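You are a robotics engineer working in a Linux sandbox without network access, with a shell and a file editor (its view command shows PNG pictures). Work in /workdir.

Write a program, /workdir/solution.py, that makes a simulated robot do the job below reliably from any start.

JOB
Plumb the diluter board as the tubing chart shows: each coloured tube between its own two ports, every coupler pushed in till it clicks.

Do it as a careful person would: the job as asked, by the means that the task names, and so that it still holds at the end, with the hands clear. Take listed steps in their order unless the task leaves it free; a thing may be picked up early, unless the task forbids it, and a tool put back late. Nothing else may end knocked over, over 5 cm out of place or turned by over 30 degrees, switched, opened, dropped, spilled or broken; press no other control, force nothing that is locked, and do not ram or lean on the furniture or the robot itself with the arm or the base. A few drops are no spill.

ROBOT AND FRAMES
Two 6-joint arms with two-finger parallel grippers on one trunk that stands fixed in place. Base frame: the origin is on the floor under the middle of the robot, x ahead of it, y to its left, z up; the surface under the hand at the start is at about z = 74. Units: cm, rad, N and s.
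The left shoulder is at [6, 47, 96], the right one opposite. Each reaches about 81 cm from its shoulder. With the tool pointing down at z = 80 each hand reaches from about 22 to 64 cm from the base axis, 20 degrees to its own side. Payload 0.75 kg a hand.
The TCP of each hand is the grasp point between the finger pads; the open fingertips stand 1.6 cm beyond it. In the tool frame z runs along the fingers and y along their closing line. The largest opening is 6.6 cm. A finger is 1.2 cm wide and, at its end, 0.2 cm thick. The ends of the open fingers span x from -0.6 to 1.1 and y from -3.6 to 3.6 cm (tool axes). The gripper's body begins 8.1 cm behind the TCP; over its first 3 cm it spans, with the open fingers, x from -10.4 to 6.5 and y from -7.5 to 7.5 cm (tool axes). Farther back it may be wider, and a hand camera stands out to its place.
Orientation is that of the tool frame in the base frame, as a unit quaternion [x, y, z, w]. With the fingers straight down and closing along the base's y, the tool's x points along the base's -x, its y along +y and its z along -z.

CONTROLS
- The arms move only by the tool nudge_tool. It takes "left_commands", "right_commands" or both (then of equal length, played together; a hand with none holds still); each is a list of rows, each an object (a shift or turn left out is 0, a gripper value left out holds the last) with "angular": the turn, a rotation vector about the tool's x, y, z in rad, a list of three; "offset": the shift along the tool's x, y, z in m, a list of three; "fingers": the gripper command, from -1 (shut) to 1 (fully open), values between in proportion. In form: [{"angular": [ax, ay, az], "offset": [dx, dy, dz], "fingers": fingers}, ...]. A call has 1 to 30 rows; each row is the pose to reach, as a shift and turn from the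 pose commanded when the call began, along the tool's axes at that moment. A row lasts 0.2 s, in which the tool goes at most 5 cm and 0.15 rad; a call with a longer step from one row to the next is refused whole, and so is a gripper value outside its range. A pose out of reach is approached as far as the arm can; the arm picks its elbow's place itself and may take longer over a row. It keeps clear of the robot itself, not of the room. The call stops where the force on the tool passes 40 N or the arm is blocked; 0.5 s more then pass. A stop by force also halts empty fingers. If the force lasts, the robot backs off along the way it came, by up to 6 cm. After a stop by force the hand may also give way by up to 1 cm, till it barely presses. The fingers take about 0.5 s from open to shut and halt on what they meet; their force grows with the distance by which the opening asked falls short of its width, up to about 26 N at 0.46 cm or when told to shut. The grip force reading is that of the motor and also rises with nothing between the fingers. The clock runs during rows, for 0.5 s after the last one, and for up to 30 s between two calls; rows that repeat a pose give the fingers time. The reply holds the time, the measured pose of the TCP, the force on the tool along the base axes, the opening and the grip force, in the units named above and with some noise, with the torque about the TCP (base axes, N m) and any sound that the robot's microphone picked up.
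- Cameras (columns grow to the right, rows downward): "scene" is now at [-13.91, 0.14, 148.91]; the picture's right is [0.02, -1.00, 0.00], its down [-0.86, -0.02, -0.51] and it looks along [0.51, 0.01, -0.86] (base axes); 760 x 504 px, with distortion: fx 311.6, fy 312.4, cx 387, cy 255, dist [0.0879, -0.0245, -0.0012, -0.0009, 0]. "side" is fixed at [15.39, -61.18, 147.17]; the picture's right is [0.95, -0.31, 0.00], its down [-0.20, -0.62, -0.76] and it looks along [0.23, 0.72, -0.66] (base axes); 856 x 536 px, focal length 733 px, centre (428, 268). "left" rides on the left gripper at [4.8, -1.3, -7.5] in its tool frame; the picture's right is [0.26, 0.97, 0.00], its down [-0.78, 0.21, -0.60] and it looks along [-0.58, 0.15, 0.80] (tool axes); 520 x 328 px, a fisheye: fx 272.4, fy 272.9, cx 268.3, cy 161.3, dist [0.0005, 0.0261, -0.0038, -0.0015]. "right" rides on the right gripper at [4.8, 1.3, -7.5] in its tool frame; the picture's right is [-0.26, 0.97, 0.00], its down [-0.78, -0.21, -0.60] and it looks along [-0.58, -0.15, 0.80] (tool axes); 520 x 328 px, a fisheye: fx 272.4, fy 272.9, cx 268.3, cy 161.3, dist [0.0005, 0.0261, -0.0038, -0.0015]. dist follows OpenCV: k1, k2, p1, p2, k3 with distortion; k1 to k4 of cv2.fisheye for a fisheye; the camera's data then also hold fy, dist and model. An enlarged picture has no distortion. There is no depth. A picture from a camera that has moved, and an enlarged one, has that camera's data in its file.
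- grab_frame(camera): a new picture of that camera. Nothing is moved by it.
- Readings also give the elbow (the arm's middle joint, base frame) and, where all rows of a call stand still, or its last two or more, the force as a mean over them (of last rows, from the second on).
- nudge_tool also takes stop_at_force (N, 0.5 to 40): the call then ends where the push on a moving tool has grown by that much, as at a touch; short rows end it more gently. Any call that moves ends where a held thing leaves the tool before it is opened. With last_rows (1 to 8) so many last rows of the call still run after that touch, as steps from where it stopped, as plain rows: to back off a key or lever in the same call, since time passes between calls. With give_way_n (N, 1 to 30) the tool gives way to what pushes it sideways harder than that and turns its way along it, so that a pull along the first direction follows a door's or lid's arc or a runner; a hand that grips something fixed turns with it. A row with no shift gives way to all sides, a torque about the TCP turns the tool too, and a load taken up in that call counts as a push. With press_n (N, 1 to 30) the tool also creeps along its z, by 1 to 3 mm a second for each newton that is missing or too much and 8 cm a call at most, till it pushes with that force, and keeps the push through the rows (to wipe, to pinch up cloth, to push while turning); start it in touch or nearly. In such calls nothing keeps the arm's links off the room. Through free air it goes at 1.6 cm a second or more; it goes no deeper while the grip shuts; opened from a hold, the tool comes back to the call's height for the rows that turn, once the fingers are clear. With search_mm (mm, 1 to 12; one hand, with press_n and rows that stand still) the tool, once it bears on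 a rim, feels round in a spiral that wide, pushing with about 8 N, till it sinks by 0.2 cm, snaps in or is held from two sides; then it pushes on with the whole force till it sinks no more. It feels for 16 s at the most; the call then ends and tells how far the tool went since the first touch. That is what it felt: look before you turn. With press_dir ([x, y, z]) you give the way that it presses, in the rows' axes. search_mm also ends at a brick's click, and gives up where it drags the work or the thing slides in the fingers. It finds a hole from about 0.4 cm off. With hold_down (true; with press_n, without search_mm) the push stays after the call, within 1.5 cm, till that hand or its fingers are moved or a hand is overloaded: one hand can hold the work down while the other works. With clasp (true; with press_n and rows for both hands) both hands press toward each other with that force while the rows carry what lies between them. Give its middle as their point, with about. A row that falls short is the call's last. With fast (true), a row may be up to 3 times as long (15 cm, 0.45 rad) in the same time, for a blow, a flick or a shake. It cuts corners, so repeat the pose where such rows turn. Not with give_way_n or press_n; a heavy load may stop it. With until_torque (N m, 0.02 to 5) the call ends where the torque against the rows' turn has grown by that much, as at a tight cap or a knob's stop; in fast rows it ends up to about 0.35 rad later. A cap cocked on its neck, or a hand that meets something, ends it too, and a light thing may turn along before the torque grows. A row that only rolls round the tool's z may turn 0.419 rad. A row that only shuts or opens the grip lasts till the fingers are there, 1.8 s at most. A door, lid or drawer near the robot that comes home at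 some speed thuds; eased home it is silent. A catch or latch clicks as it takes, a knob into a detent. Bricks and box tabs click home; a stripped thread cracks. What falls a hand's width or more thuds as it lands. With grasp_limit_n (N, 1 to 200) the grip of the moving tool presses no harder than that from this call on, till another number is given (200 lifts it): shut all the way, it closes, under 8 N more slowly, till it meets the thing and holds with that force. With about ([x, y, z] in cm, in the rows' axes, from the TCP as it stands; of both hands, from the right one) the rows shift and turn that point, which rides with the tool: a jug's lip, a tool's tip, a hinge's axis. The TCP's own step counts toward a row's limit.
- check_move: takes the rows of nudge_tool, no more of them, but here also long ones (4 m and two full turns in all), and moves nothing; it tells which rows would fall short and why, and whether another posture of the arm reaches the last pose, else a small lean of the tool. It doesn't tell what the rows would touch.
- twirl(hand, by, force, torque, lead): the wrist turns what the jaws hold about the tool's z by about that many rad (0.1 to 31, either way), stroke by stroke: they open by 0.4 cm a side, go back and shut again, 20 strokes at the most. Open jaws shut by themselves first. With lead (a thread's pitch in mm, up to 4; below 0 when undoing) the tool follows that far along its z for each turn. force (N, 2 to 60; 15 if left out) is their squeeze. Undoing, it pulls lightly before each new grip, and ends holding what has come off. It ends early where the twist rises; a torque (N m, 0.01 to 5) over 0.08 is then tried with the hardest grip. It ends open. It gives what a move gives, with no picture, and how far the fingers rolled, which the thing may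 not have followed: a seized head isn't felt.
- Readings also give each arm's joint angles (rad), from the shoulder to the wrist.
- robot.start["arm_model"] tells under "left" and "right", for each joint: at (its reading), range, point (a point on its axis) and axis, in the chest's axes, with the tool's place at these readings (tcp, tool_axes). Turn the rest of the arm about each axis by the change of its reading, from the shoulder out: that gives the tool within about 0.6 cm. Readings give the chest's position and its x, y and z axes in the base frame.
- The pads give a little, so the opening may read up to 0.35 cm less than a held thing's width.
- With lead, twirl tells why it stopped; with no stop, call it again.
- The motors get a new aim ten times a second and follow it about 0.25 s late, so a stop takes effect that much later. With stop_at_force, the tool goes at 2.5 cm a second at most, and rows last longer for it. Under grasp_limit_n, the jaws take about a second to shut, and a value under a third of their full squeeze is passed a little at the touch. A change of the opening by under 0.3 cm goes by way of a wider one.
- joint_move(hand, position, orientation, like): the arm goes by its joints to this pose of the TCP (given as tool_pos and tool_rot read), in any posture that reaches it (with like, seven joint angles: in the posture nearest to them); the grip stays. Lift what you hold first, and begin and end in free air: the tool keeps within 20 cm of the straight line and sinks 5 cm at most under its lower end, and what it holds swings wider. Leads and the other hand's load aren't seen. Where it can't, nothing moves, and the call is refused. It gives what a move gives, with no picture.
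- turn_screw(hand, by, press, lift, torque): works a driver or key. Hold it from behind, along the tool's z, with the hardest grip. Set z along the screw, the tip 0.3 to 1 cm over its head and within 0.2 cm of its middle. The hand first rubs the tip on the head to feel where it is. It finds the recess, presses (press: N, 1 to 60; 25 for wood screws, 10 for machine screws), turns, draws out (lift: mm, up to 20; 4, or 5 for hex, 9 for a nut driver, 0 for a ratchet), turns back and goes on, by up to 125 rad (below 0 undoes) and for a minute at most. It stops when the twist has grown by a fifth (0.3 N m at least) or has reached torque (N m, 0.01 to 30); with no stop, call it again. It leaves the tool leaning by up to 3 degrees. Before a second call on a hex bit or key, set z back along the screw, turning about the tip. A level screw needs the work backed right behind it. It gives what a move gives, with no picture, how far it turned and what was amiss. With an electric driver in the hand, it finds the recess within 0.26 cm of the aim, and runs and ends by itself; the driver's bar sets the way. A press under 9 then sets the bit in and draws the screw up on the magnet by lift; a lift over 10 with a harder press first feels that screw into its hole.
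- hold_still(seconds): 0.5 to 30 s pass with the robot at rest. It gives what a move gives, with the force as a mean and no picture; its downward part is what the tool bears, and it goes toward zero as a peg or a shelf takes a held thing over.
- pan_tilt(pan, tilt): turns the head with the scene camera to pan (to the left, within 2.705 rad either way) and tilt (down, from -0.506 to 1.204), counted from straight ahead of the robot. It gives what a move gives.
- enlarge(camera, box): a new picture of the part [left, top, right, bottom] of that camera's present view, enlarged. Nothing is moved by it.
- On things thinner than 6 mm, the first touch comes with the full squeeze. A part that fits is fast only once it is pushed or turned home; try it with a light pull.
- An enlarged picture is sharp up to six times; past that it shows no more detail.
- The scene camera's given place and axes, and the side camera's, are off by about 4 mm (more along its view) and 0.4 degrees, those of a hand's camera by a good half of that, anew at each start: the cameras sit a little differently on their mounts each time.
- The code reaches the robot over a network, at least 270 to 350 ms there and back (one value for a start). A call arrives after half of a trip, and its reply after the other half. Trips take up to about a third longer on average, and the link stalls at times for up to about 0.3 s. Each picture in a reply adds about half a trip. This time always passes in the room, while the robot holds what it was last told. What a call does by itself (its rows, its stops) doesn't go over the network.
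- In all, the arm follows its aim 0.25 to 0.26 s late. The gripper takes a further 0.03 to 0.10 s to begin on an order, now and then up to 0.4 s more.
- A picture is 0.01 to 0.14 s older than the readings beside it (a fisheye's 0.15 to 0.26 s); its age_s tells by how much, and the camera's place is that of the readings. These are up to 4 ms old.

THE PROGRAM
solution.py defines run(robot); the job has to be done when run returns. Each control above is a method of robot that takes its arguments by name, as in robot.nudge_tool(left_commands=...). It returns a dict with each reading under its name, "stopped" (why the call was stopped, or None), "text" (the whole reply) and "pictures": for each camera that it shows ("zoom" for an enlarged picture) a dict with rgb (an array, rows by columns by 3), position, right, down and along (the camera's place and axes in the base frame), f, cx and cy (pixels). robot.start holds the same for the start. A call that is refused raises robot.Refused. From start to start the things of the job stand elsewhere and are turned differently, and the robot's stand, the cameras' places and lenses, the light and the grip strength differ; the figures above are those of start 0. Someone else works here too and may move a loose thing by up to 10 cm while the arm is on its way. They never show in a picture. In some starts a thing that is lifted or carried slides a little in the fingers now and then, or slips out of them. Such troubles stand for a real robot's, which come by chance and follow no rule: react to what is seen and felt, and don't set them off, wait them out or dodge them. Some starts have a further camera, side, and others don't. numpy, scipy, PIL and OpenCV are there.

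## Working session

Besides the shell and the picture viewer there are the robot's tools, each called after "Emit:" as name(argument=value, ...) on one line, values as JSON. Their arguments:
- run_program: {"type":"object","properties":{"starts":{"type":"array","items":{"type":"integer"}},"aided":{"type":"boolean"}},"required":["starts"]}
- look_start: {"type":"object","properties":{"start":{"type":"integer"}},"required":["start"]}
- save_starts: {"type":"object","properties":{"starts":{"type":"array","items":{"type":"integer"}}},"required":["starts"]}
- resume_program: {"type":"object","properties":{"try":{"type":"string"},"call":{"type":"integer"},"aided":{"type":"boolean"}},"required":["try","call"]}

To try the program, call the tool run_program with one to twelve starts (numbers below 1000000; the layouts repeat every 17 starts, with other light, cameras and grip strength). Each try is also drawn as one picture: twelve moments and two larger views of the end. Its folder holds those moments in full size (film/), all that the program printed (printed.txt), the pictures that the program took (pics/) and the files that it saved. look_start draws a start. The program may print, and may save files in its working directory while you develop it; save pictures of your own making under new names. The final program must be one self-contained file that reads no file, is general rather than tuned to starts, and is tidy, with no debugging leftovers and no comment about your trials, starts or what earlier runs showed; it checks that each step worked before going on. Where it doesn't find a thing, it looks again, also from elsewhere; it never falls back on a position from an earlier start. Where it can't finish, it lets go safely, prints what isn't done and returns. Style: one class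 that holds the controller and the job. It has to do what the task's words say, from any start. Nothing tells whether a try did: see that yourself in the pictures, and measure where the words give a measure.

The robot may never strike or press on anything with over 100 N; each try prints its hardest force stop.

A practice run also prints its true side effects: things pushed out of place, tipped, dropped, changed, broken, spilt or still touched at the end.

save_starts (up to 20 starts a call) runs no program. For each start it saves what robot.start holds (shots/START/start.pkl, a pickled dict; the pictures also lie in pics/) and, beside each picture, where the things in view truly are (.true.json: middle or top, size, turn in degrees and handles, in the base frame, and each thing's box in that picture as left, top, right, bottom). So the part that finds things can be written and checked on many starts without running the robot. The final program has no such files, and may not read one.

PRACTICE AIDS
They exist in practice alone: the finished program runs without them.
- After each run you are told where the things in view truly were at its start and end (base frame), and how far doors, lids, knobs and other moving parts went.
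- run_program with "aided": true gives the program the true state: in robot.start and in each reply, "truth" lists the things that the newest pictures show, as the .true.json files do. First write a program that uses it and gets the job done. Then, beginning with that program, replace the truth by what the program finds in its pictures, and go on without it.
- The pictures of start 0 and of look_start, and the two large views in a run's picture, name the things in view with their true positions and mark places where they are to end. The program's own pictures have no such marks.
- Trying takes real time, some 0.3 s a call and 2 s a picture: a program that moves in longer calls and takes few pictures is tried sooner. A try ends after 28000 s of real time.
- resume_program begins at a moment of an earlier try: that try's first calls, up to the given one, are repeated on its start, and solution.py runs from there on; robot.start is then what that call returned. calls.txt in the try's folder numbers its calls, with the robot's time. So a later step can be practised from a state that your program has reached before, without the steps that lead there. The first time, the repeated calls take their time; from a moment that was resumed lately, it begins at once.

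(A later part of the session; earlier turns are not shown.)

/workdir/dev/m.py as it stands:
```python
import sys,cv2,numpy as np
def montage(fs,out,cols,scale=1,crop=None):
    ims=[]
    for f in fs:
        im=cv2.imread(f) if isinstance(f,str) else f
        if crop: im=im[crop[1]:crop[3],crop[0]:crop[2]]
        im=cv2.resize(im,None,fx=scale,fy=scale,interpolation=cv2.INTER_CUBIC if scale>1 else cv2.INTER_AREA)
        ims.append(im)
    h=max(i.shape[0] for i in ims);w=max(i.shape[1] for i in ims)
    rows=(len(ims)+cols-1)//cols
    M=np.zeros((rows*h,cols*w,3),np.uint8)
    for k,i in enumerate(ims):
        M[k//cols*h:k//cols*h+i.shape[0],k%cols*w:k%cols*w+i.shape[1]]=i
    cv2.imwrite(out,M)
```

View /workdir/view/a.png

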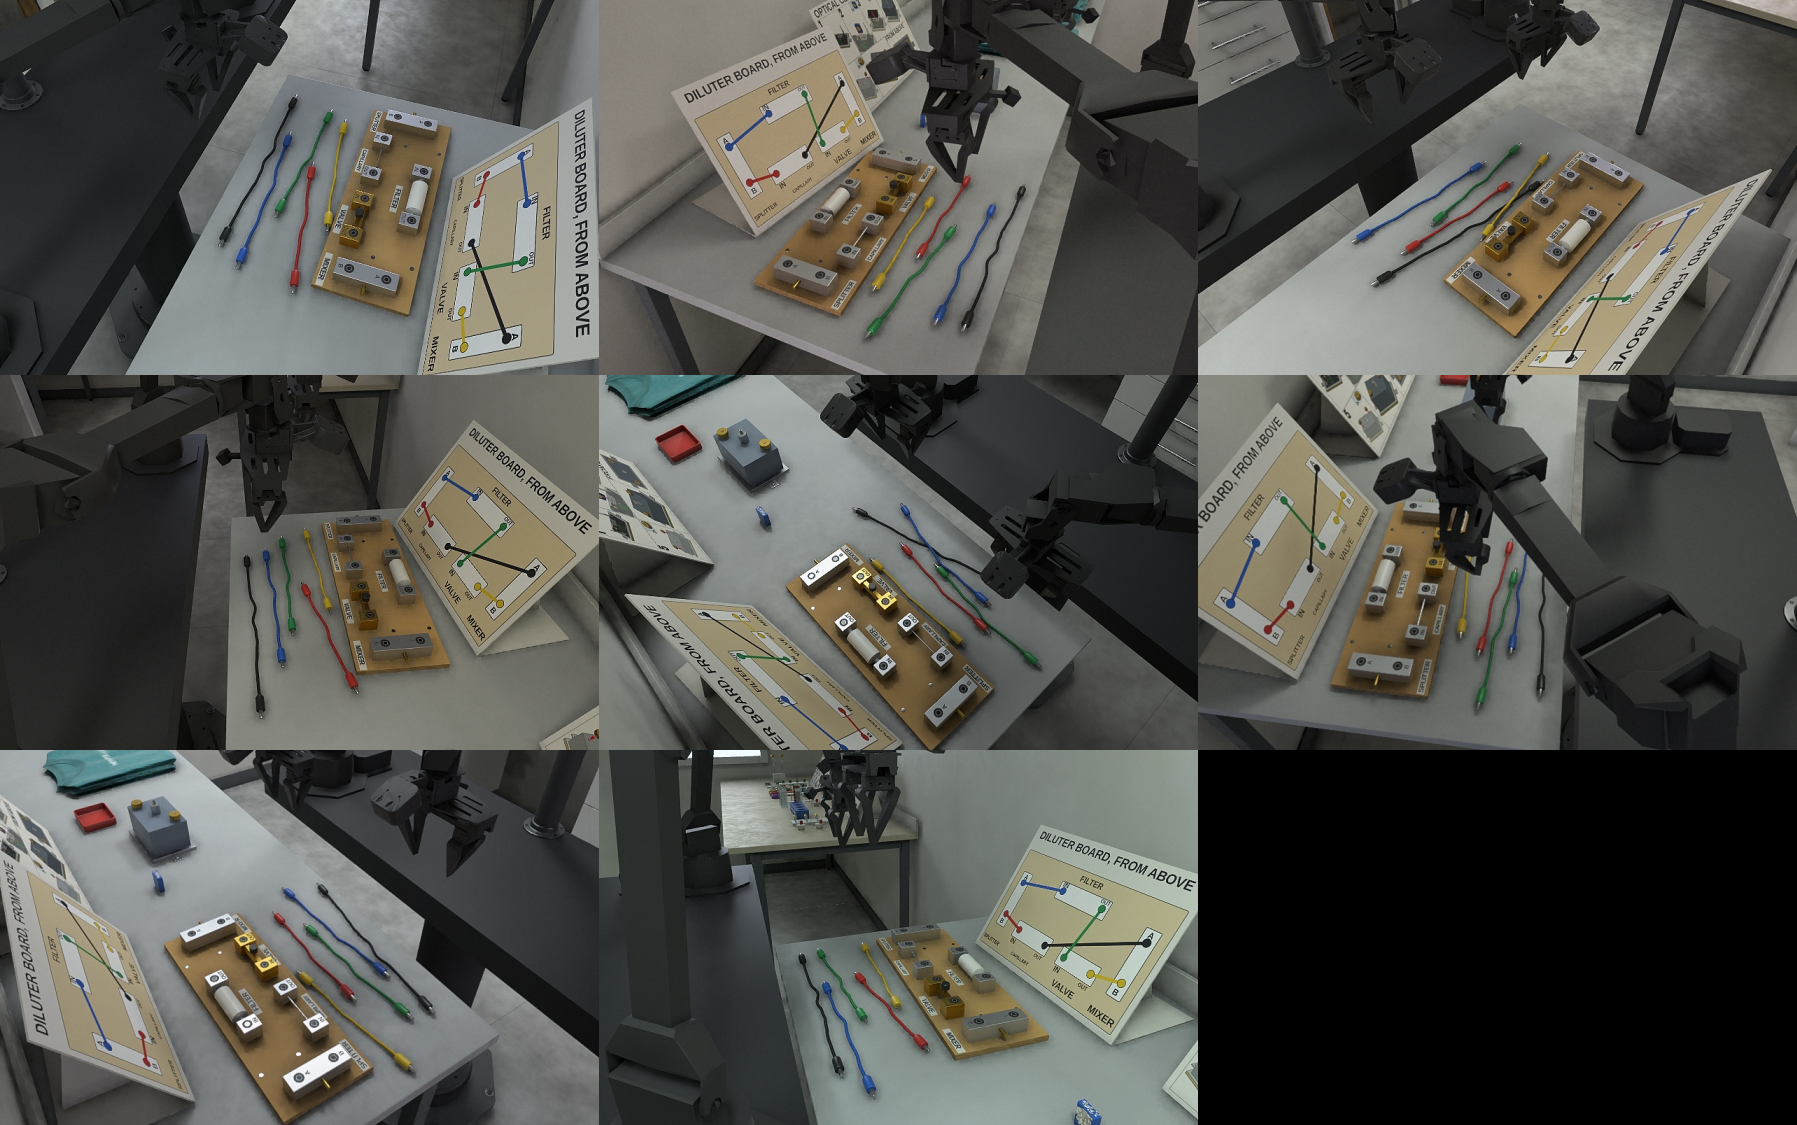

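View /workdir/view/b.png

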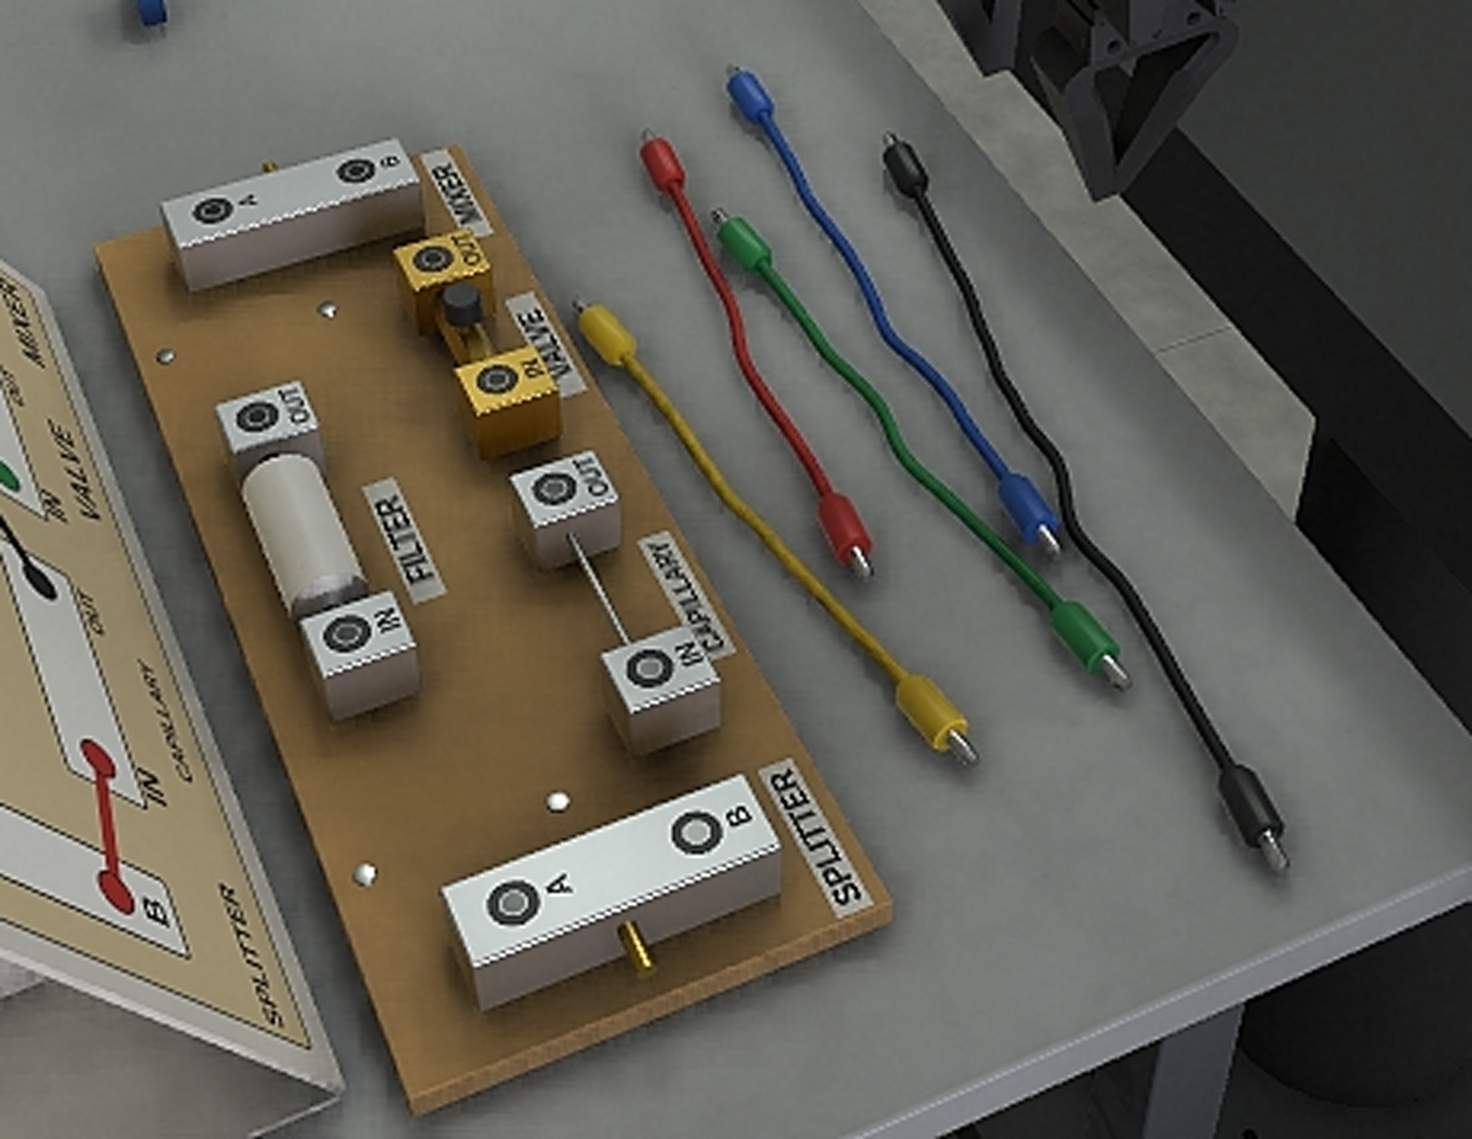

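```bash
cd /workdir; cat > dev/base.py <<'E'
import time, pickle, json
import numpy as np, cv2
from scipy.spatial.transform import Rotation as Rot
np.set_printoptions(precision=2, suppress=True, linewidth=200)
def unit(v):
    v=np.asarray(v,float); return v/np.linalg.norm(v)
def frame(z,x):
    z=unit(z); x=np.asarray(x,float); x=unit(x-z*(x@z)); return np.column_stack([x,np.cross(z,x),z])
DOWN=frame([0,0,-1],[-1,0,0])
class B:
    def __init__(s,robot):
        s.r=robot; s.st=robot.start; s.log=[]; s.n=0
    def call(s,name,**k):
        t0=time.time()
        try: o=getattr(s.r,name)(**k)
        except s.r.Refused as e:
            print('REFUSED',name,e); return None
        if 'left_tool_pos' in o or 'right_tool_pos' in o:
            s.st={**s.st,**o}
        s.last=o
        s.log.append((name,k,{a:(b if a!='pictures' else {c:dict(p) for c,p in b.items()}) for a,b in o.items()}))
        s.n+=1
        return o
    def pose(s,h):
        return np.array(s.st[h+'_tool_pos'],float),Rot.from_quat(s.st[h+'_tool_rot']).as_matrix()
    def show(s,h,tag=''):
        p,R=s.pose(h); o=s.last
        print(f'[{s.n}] {tag} t={s.st["t"]} {h} p={p} z={R[:,2]} x={R[:,0]} F={s.st[h+"_contact_force"]} w={s.st[h+"_grip_width"]} ff={s.st[h+"_finger_force"]} q={s.st[h+"_joint angles"]} stop={o.get("stopped")} pics={list(o.get("pictures",{}))}')
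    def rows(s,h,p1,R1,step=3.0,ang=0.12,n=None,fingers=None):
        p,R=s.pose(h); d=R.T@(np.asarray(p1,float)-p); w=Rot.from_matrix(R.T@R1).as_rotvec()
        n=n or int(max(1,np.ceil(max(np.linalg.norm(d)/step,np.linalg.norm(w)/ang))))
        out=[]
        for i in range(1,n+1):
            r={'offset':list(d*i/n/100),'angular':list(w*i/n)}
            if fingers is not None: r['fingers']=fingers
            out.append(r)
        return out
    def move(s,h,p1,R1=None,tag='',step=3.0,ang=0.12,fingers=None,**k):
        if R1 is None: R1=s.pose(h)[1]
        rows=s.rows(h,p1,R1,step,ang,fingers=fingers)
        while len(rows)>30:
            s.call('nudge_tool',**{h+'_commands':rows[:30]},**k); rows=s.rows(h,p1,R1,step,ang,fingers=fingers)
        o=s.call('nudge_tool',**{h+'_commands':rows},**k); s.show(h,tag)
        p,R=s.pose(h); print('     err',p-p1,np.degrees(Rot.from_matrix(R@R1.T).as_rotvec()))
        return o
    def grip(s,h,f,**k):
        o=s.call('nudge_tool',**{h+'_commands':[{'fingers':f}]},**k); s.show(h,'grip'); return o
    def save(s):
        pickle.dump((s.r.start,s.log),open('log.pkl','wb'))
E
cat > dev/e1.py <<'E'
def run(robot):
    import os
    print(os.getcwd())
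    b=B(robot)
    print(json.dumps(robot.start.get('truth'))[:600])
    o=b.move('left',[30,45,105],DOWN); print(o['text']); print(o.keys())
    o=b.move('right',[30,-45,105],DOWN)
    o=b.call('pan_tilt',pan=0.05,tilt=0.9); print(o['text'])
    o=b.call('grab_frame',camera='scene'); print(o['text'])
    o=b.call('enlarge',camera='scene',box=[280,170,480,303]); print(o['text'], {k:v for k,v in o['pictures']['zoom'].items() if k!='rgb'},o['pictures']['zoom']['rgb'].shape)
    o=b.call('enlarge',camera='scene',box=[280,70,480,203])
    o=b.call('enlarge',camera='scene',box=[260,220,500,380])
    b.move('left',[45,12,92],DOWN)
    b.move('left',[45,12,92],DOWN)
    o=b.call('grab_frame',camera='left')
    o=b.call('enlarge',camera='left',box=[130,60,400,230]); print({k:v for k,v in o['pictures']['zoom'].items() if k!='rgb'},o['pictures']['zoom']['rgb'].shape)
    o=b.call('grab_frame',camera='side')
    b.grip('left',-1)
    o=b.call('grab_frame',camera='left')
    o=b.call('check_move',left_commands=[{'offset':[-0.4,0,0]}]); print(o['text'],o.keys())
    b.save()
E
cat dev/base.py dev/e1.py > solution.py
```

```text
(no output)
```

Emit:
run_program(starts=[0], aided=true)

```text
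start 0: the program ran to its end; ended at 18 s after 15 calls; force stops 0; side effects: none; picture: runs/002_start0/film.png
truly, at the start (base frame, cm): black tube middle [24.9, 11.6, 74.3]; black coupler middle [25.8, 30.6, 74.7], turned -3.0 degrees; black coupler middle [23.7, -7.3, 74.7], turned -3.0 degrees; blue tube middle [28.3, 4.3, 74.3]; blue coupler middle [27.8, 19.3, 74.7], turned 1.0 degrees; blue coupler middle [28.6, -10.7, 74.7], turned 1.0 degrees; green tube middle [32.4, 15.4, 74.4]; green coupler middle [34.0, 28.8, 74.7], turned -7.0 degrees; green coupler middle [30.6, 2.0, 74.7], turned -7.0 degrees; red tube middle [38.2, -5.2, 74.4]; red coupler middle [35.9, 7.1, 74.7], turned 10.0 degrees; red coupler middle [40.4, -17.5, 74.7], turned 10.0 degrees; yellow tube middle [40.1, 10.0, 74.4]; yellow coupler middle [39.7, 22.5, 74.7], turned 1.0 degrees; yellow coupler middle [40.3, -2.5, 74.7], turned 1.0 degrees
truly, at the end (base frame, cm): black tube middle [24.9, 11.6, 74.3]; black coupler middle [25.8, 30.6, 74.7], turned -3.0 degrees; black coupler middle [23.7, -7.3, 74.7], turned -3.0 degrees; blue tube middle [28.3, 4.3, 74.3]; blue coupler middle [27.8, 19.3, 74.7], turned 1.0 degrees; blue coupler middle [28.6, -10.7, 74.7], turned 1.0 degrees; green tube middle [32.4, 15.4, 74.4]; green coupler middle [34.0, 28.8, 74.7], turned -7.0 degrees; green coupler middle [30.6, 2.0, 74.7], turned -7.0 degrees; red tube middle [38.2, -5.2, 74.4]; red coupler middle [35.9, 7.1, 74.7], turned 10.0 degrees; red coupler middle [40.4, -17.5, 74.7], turned 10.0 degrees; yellow tube middle [40.1, 10.0, 74.4]; yellow coupler middle [39.7, 22.5, 74.7], turned 1.0 degrees; yellow coupler middle [40.3, -2.5, 74.7], turned 1.0 degrees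; thumb nut middle [41.7, -47.8, 82.8], turned -90.0 degrees
es', 'right_elbow', "left joints allow a turn about the tool's z of", 'chest position', 'chest axes', 'head pan, tilt', 'truth', 'pictures'])
[2]  t=6.2 right p=[ 30.   -45.1  104.83] z=[-0.    0.01 -1.  ] x=[-1.  0.  0.] F=[4.9, -0.2, 2.0] w=6.6 ff=0.0 q=[0.068, -0.389, 0.0, 2.0, 0.012, 1.532, 0.068] stop=None pics=[]
     err [ 0.   -0.1  -0.17] [ 0.69  0.23 -0.11]
t: 7.6
left_tool_pos: [30.06, 45.0, 104.92]
left_tool_rot: [-0.001, 1.0, -0.005, -0.002]
left_contact_force: [4.0, -0.7, 0.4]
left_wrist_torque: [0.0, -0.12, 0.03]
left_grip_width: 6.6
left_finger_force: 0.0
left_joint angles: [0.075, -0.386, 0.0, 1.995, 0.01, 1.536, 0.075]
left_elbow: [0.21, 47.4, 125.99]
right_tool_pos: [29.95, -45.09, 104.8]
right_tool_rot: [0.001, 1.0, 0.008, -0.003]
right_contact_force: [4.9, 0.1, 1.5]
right_wrist_torque: [-0.06, -0.1, -0.06]
right_grip_width: 6.6
right_finger_force: 0.0
right_joint angles: [0.066, -0.389, 0.0, 2.002, 0.016, 1.534, 0.066]
right_elbow: [0.11, -47.39, 126.01]
chest position: [0.0, -0.01, 95.99]
chest axes: [[1.0, 0.0, 0.0], [0.0, 1.0, 0.0], [0.0, 0.0, 1.0]]
head pan, tilt: [0.052, 0.901]
taken
3.82 times; it has an f, cx and cy of its own {'position': array([-13.08,   0.4 , 149.9 ]), 'right': array([ 0.05, -1.  ,  0.  ]), 'down': array([-0.78, -0.04, -0.62]), 'along': array([ 0.62,  0.03, -0.78]), 'f': 1191.4, 'cx': 405.6, 'cy': 321.7, 'age_s': 0.038} (505, 760, 3)
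[8]  t=13.2 left p=[44.55 12.1  91.79] z=[-0.    0.01 -1.  ] x=[-1. -0.  0.] F=[-6.8, 7.0, -1.7] w=6.6 ff=0.1 q=[0.738, 0.635, 0.0, 1.098, -0.009, 1.419, 0.738] stop=None pics=[]
     err [-0.45  0.1  -0.21] [0.69 0.11 0.  ]
[9]  t=14.2 left p=[45.11 12.03 92.11] z=[ 0.01  0.   -1.  ] x=[-1.    0.   -0.01] F=[-7.9, 6.4, -1.9] w=6.6 ff=0.1 q=[0.731, 0.642, 0.0, 1.075, -0.005, 1.422, 0.731] stop=None pics=[]
     err [0.11 0.03 0.11] [ 0.11 -0.46  0.  ]
{'position': array([40.4 , 10.68, 99.52]), 'right': array([-0.26,  0.97,  0.  ]), 'down': array([0.77, 0.2 , 0.6 ]), 'along': array([ 0.58,  0.15, -0.8 ]), 'f': 458.0, 'cx': 267.3, 'cy': 293.1, 'age_s': 0.222} (520, 520, 3)
[13] grip t=17.1 left p=[45.15 11.94 92.12] z=[ 0.01 -0.   -1.  ] x=[-1.    0.   -0.01] F=[-6.2, 5.5, -1.9] w=0.0 ff=20.0 q=[0.731, 0.644, 0.0, 1.073, -0.002, 1.421, 0.73] stop=None pics=[]
left hand would fall short: row 1 (row 1: the arm is stretched; short by 32.7 cm and 0.0 rad; no clear posture reaches the last pose from here) dict_keys(['stopped', 'text', 'left hand would fall short', 'truth', 'pictures'])
```

```bash
cd /workdir; ls runs/002_start0 runs/002_start0/pics; head -c 3500 runs/002_start0/printed.txt; cat runs/002_start0/calls.txt
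```

```text
runs/002_start0:
calls.txt
film
film.png
log.pkl
pics
printed.txt
solution.py

runs/002_start0/pics:
000_left.json
000_left.png
000_right.json
000_right.png
000_scene.json
000_scene.png
000_side.json
000_side.png
005_scene.json
005_scene.png
006_zoom.json
006_zoom.png
007_zoom.json
007_zoom.png
008_zoom.json
008_zoom.png
012_left.json
012_left.png
013_zoom.json
013_zoom.png
014_side.json
014_side.png
016_left.json
016_left.png
/workdir/runs/002_start0
[{"name": "black tube", "centre": [24.9, 11.6, 74.3], "corners": [[23.9, -5.3, 74.7], [23.9, -5.3, 74.7], [25.7, 28.6, 74.7], [25.7, 28.6, 74.7]], "top_z": 74.7}, {"name": "black coupler", "centre": [25.8, 30.6, 74.7], "size": [1.5, 1.5, 4.2], "yaw": -3.0, "tilt": 90, "foot_top_z": [73.7, 75.7]}, {"name": "black coupler", "centre": [23.7, -7.3, 74.7], "size": [1.5, 1.5, 4.2], "yaw": -3.0, "tilt": 90, "foot_top_z": [73.7, 75.7]}, {"name": "blue tube", "centre": [28.3, 4.3, 74.3], "corners": [[27.9, 17.3, 74.7], [28.5, -8.7, 74.7], [28.5, -8.7, 74.7], [27.9, 17.3, 74.7]], "top_z": 74.7}, {"name"
[1]  t=2.5 left p=[ 30.17  44.98 104.98] z=[ 0.   -0.01 -1.  ] x=[-1. -0.  0.] F=[4.7, -0.6, 2.2] w=6.6 ff=0.1 q=[0.075, -0.384, 0.0, 1.991, 0.01, 1.534, 0.077] stop=None pics=[]
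     err [ 0.17 -0.02 -0.02] [-0.57  0.    0.23]
t: 2.5
left_tool_pos: [30.17, 44.98, 104.98]
left_tool_rot: [-0.002, 1.0, -0.005, 0.0]
left_contact_force: [4.7, -0.6, 2.2]
left_wrist_torque: [0.01, -0.12, 0.0]
left_grip_width: 6.6
left_finger_force: 0.1
left_joint angles: [0.075, -0.384, 0.0, 1.991, 0.01, 1.534, 0.077]
left_elbow: [0.3, 47.4, 126.01]
right_tool_pos: [28.52, -4.3, 105.68]
right_tool_rot: [-0.003, 1.0, -0.008, -0.004]
right_contact_force: [-2.0, -3.9, -1.8]
right_wrist_torque: [0.11, -0.09, -0.05]
right_grip_width: 6.6
right_finger_force: 0.1
right_joint angles: [1.086, 0.482, 0.0, 0.892, 0.0, 1.784, 1.08]
right_elbow: [14.99, -30.0, 119.81]
left joints allow a turn about the tool's z of: [3.142, -2.967]
chest position: [0.0, -0.01, 95.99]
chest axes: [[1.0, 0.0, 0.0], [0.0, 1.0, 0.0], [0.0, 0.0, 1.0]]
head pan, tilt: [0.021, 1.038]
dict_keys(['stopped', 'text', 't', 'left_tool_pos', 'left_tool_rot', 'left_contact_force', 'left_wrist_torque', 'left_grip_width', 'left_finger_force', 'left_joint angles', 'left_elbow', 'right_tool_pos', 'right_tool_rot', 'right_contact_force', 'right_wrist_torque', 'right_grip_width', 'right_finger_force', 'right_joint angles', 'right_elbow', "left joints allow a turn about the tool's z of", 'chest position', 'chest axes', 'head pan, tilt', 'truth', 'pictures'])
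[2]  t=6.2 right p=[ 30.   -45.1  104.83] z=[-0.    0.01 -1.  ] x=[-1.  0.  0.] F=[4.9, -0.2, 2.0] w=6.6 ff=0.0 q=[0.068, -0.389, 0.0, 2.0, 0.012, 1.532, 0.068] stop=None pics=[]
     err [ 0.   -0.1  -0.17] [ 0.69  0.23 -0.11]
t: 7.6
left_tool_pos: [30.06, 45.0, 104.92]
left_tool_rot: [-0.001, 1.0, -0.005, -0.002]
left_contact_force: [4.0, -0.7, 0.4]
left_wrist_torque: [0.0, -0.12, 0.03]
left_grip_width: 6.6
left_finger_force: 0.0
left_joint angles: [0.075, -0.386, 0.0, 1.995, 0.01, 1.536, 0.075]
left_elbow: [0.21, 47.4, 125.99]
right_tool_pos: [29.95, -45.09, 104.8]
right_tool_rot: [0.001, 1.0, 0.008, -0.003]
right_contact_force: [4.9, 0.1, 1.5]
right_wrist_torque: [-0.06, -0.1, -0.06]
right_grip_width: 6.6
right_finger_force: 0.0
right_joint angles: [0.066, -0.389, 0.0, 2.002, 0.016, 1.534, 0.066]
right_elbow: [0.11, -47.39, 126.01]
chest position: [0.0, -0.01, 95.99]
chest axes: [[1.0, 0.0, 0.0], [0.0, 1.0, 0.0], [0.0, 0.0, 1.0]]
head pan, tilt: [0.052, 0.901]
taken
3.82 times; it has an f, cx and cy of its own {'position': array([-13.08,   0.4 , 149.9 ]), 'right': array([ 0.05, -1.  ,  0.  ]), 'down': array([-0.78, -0.04, -0.62]), 'along': array([ 0.62,  0.03, -0.78]), 'f': 1191.4, 'cx': 405.6, 'cy': 321.7, 'age_s': 0.038} (505, 760, 3)
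[8]  t=13.2 left p=[44.55 12.1  91.79] z=[-0.    0.01 -1.  ] x=[-1. -0.  0.] F=[-6.8, 7.0, -1.7] w=6.6 1 2.5 s nudge_tool
2 6.2 s nudge_tool
3 7.6 s pan_tilt
4 8.0 s grab_frame
5 8.5 s enlarge
6 9.0 s enlarge
7 9.5 s enlarge
8 13.2 s nudge_tool
9 14.2 s nudge_tool
10 14.5 s grab_frame
11 15.0 s enlarge
12 15.5 s grab_frame
13 17.1 s nudge_tool
14 17.4 s grab_frame
15 17.9 s check_move
```

```bash
cd /workdir; python3 -c "
import sys;sys.path.insert(0,'dev')
from m import *
P='runs/002_start0/pics/'
montage([P+f for f in ['006_zoom.png','007_zoom.png','008_zoom.png','014_side.png']],'view/a.png',2,1.1)
montage([P+f for f in ['012_left.png','013_zoom.png','016_left.png']],'view/b.png',2,1.6)
"
```

```text
(no output)
```

View /workdir/view/a.png

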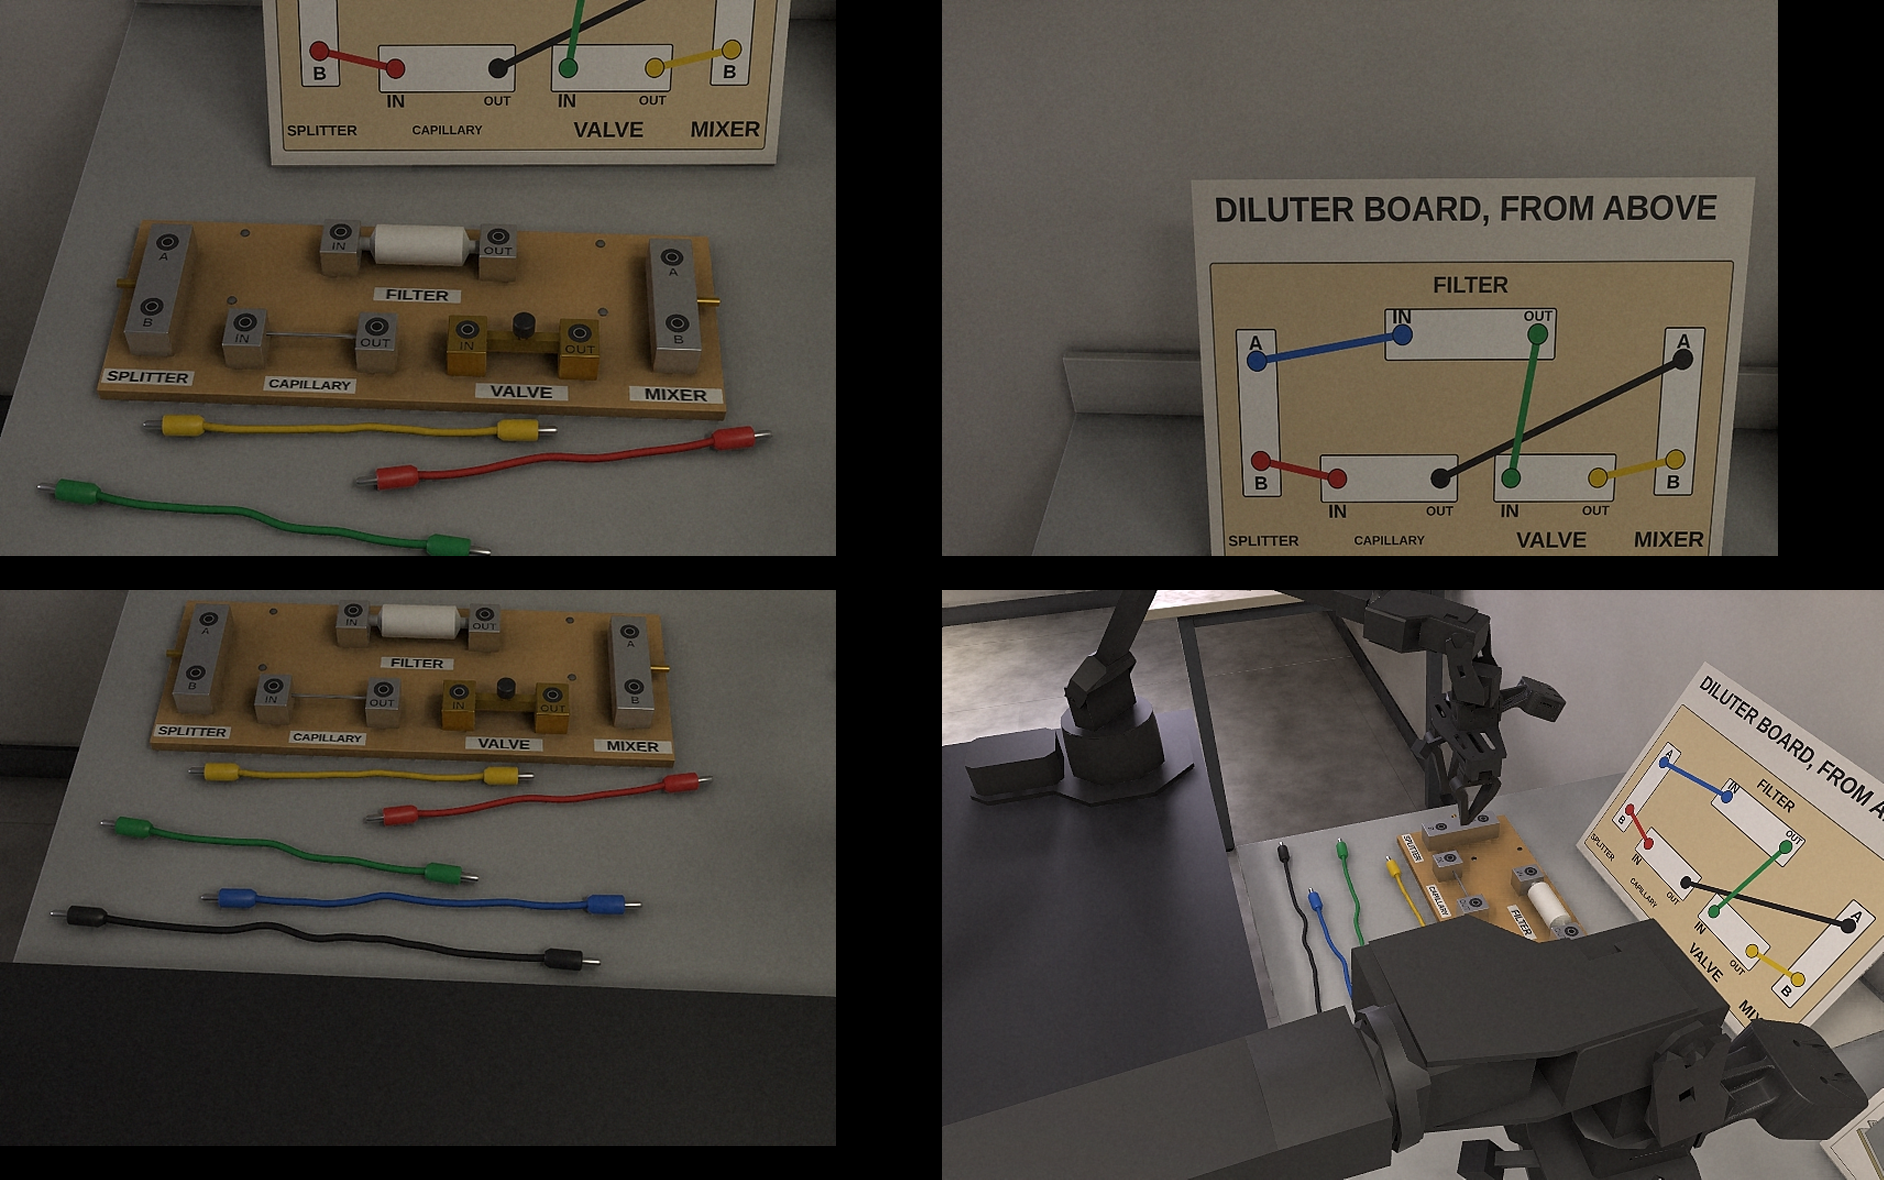

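View /workdir/view/b.png

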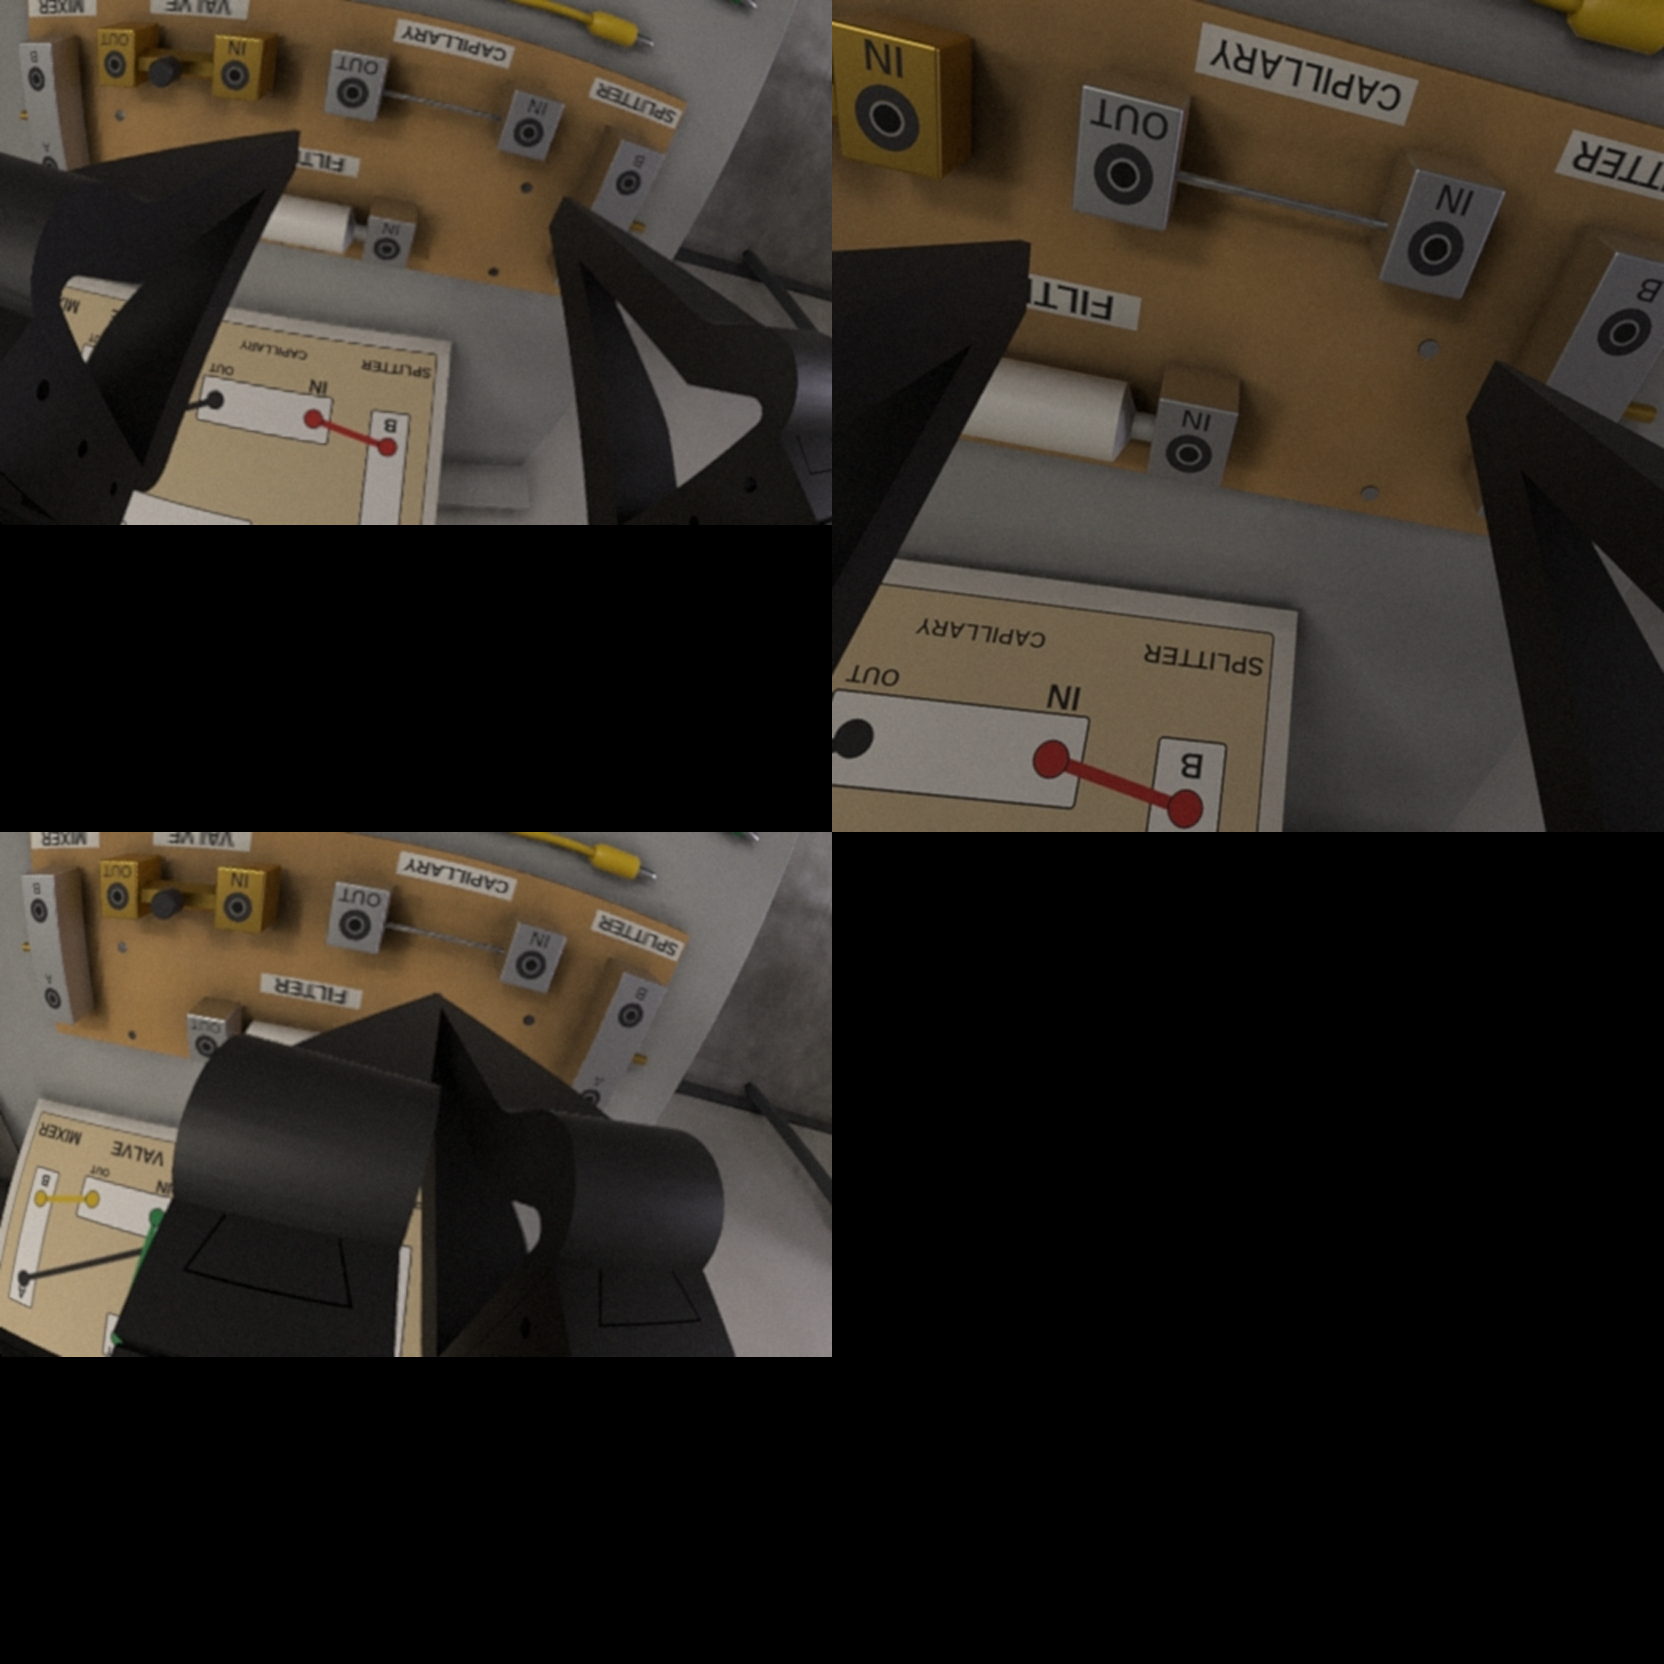

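```bash
cd /workdir; cat > dev/cam.py <<'E'
import numpy as np, cv2, json, pickle
np.set_printoptions(precision=2, suppress=True, linewidth=200)
def load(path):
    d=json.load(open(path+'.json')); d['rgb']=cv2.imread(path+'.png')[...,::-1].copy(); return d
def KR(c):
    K=np.array([[c['f'],0,c['cx']],[0,c.get('fy',c['f']),c['cy']],[0,0,1.]])
    R=np.array([c['right'],c['down'],c['along']],float)
    u,_,v=np.linalg.svd(R); return K,u@v
def proj(c,P):
    K,R=KR(c); X=(np.asarray(P,float).reshape(-1,3)-c['position'])@R.T
    z=np.zeros(3)
    if c.get('model')=='fisheye': return cv2.fisheye.projectPoints(X[None],z,z,K,np.array(c['dist'],float))[0][0]
    return cv2.projectPoints(X,z,z,K,np.array(c.get('dist',[0]*5),float))[0][:,0]
def rays(c,uv):
    K,R=KR(c); uv=np.asarray(uv,float).reshape(-1,1,2)
    if c.get('model')=='fisheye': n=cv2.fisheye.undistortPoints(uv,K,np.array(c['dist'],float))[:,0]
    else: n=cv2.undistortPoints(uv,K,np.array(c.get('dist',[0]*5),float))[:,0]
    d=np.c_[n,np.ones(len(n))]@R
    return d/np.linalg.norm(d,axis=1)[:,None]
def onz(c,uv,z):
    d=rays(c,uv); p=np.array(c['position'],float); return p+d*((z-p[2])/d[:,2])[:,None]
def tri(obs):
    A=np.zeros((3,3));b=np.zeros(3)
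    for c,uv in obs:
        d=rays(c,uv)[0];M=np.eye(3)-np.outer(d,d);A+=M;b+=M@np.array(c['position'])
    return np.linalg.solve(A,b)
def ortho(c,z,x0,x1,y0,y1,res=0.05):
    xs=np.arange(x1,x0,-res);ys=np.arange(y1,y0,-res)
    X,Y=np.meshgrid(xs,ys,indexing='ij')
    uv=proj(c,np.c_[X.ravel(),Y.ravel(),np.full(X.size,z)]).astype(np.float32).reshape(*X.shape,2)
    return cv2.remap(c['rgb'],uv[...,0],uv[...,1],cv2.INTER_CUBIC)
E
python3 - <<'E'
import sys;sys.path.insert(0,'dev')
from cam import *
from m import *
z=load('runs/002_start0/pics/006_zoom'); s=load('shots/0/pics/000_side')
pts={'SA':(168,242),'SB':(152,306),'FI':(340,231),'FO':(498,236),'CI':(245,322),'CO':(377,326),'VI':(467,329),'VO':(580,332),'MA':(674,256),'MB':(680,322)}
for k,v in pts.items(): print(k,onz(z,np.array(v)/1.1,77.7))
print(tri([(z,np.array(pts['MA'])/1.1),(s,(609,385))]),tri([(z,np.array(pts['MB'])/1.1),(s,(561,403))]))
ims=[]
for i in range(17):
    s=load(f'shots/{i}/pics/000_side')
    ims.append(ortho(s,77.7,38,70,-32,32,0.1)[...,::-1])
montage(ims,'view/a.png',3,1)
E
```

```text
SA [[53.65 24.88 77.7 ]]
SB [[47.3  24.87 77.7 ]]
FI [[55.46 12.05 77.7 ]]
FO [[55.57  0.06 77.7 ]]
CI [[46.16 17.93 77.7 ]]
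CO [[46.28  8.45 77.7 ]]
VI [[46.34  2.02 77.7 ]]
VO [[46.48 -6.03 77.7 ]]
MA [[ 54.2  -13.12  77.7 ]]
MB [[ 47.79 -13.2   77.7 ]]
[ 53.81 -12.98  78.31] [ 47.55 -13.19  77.83]
```

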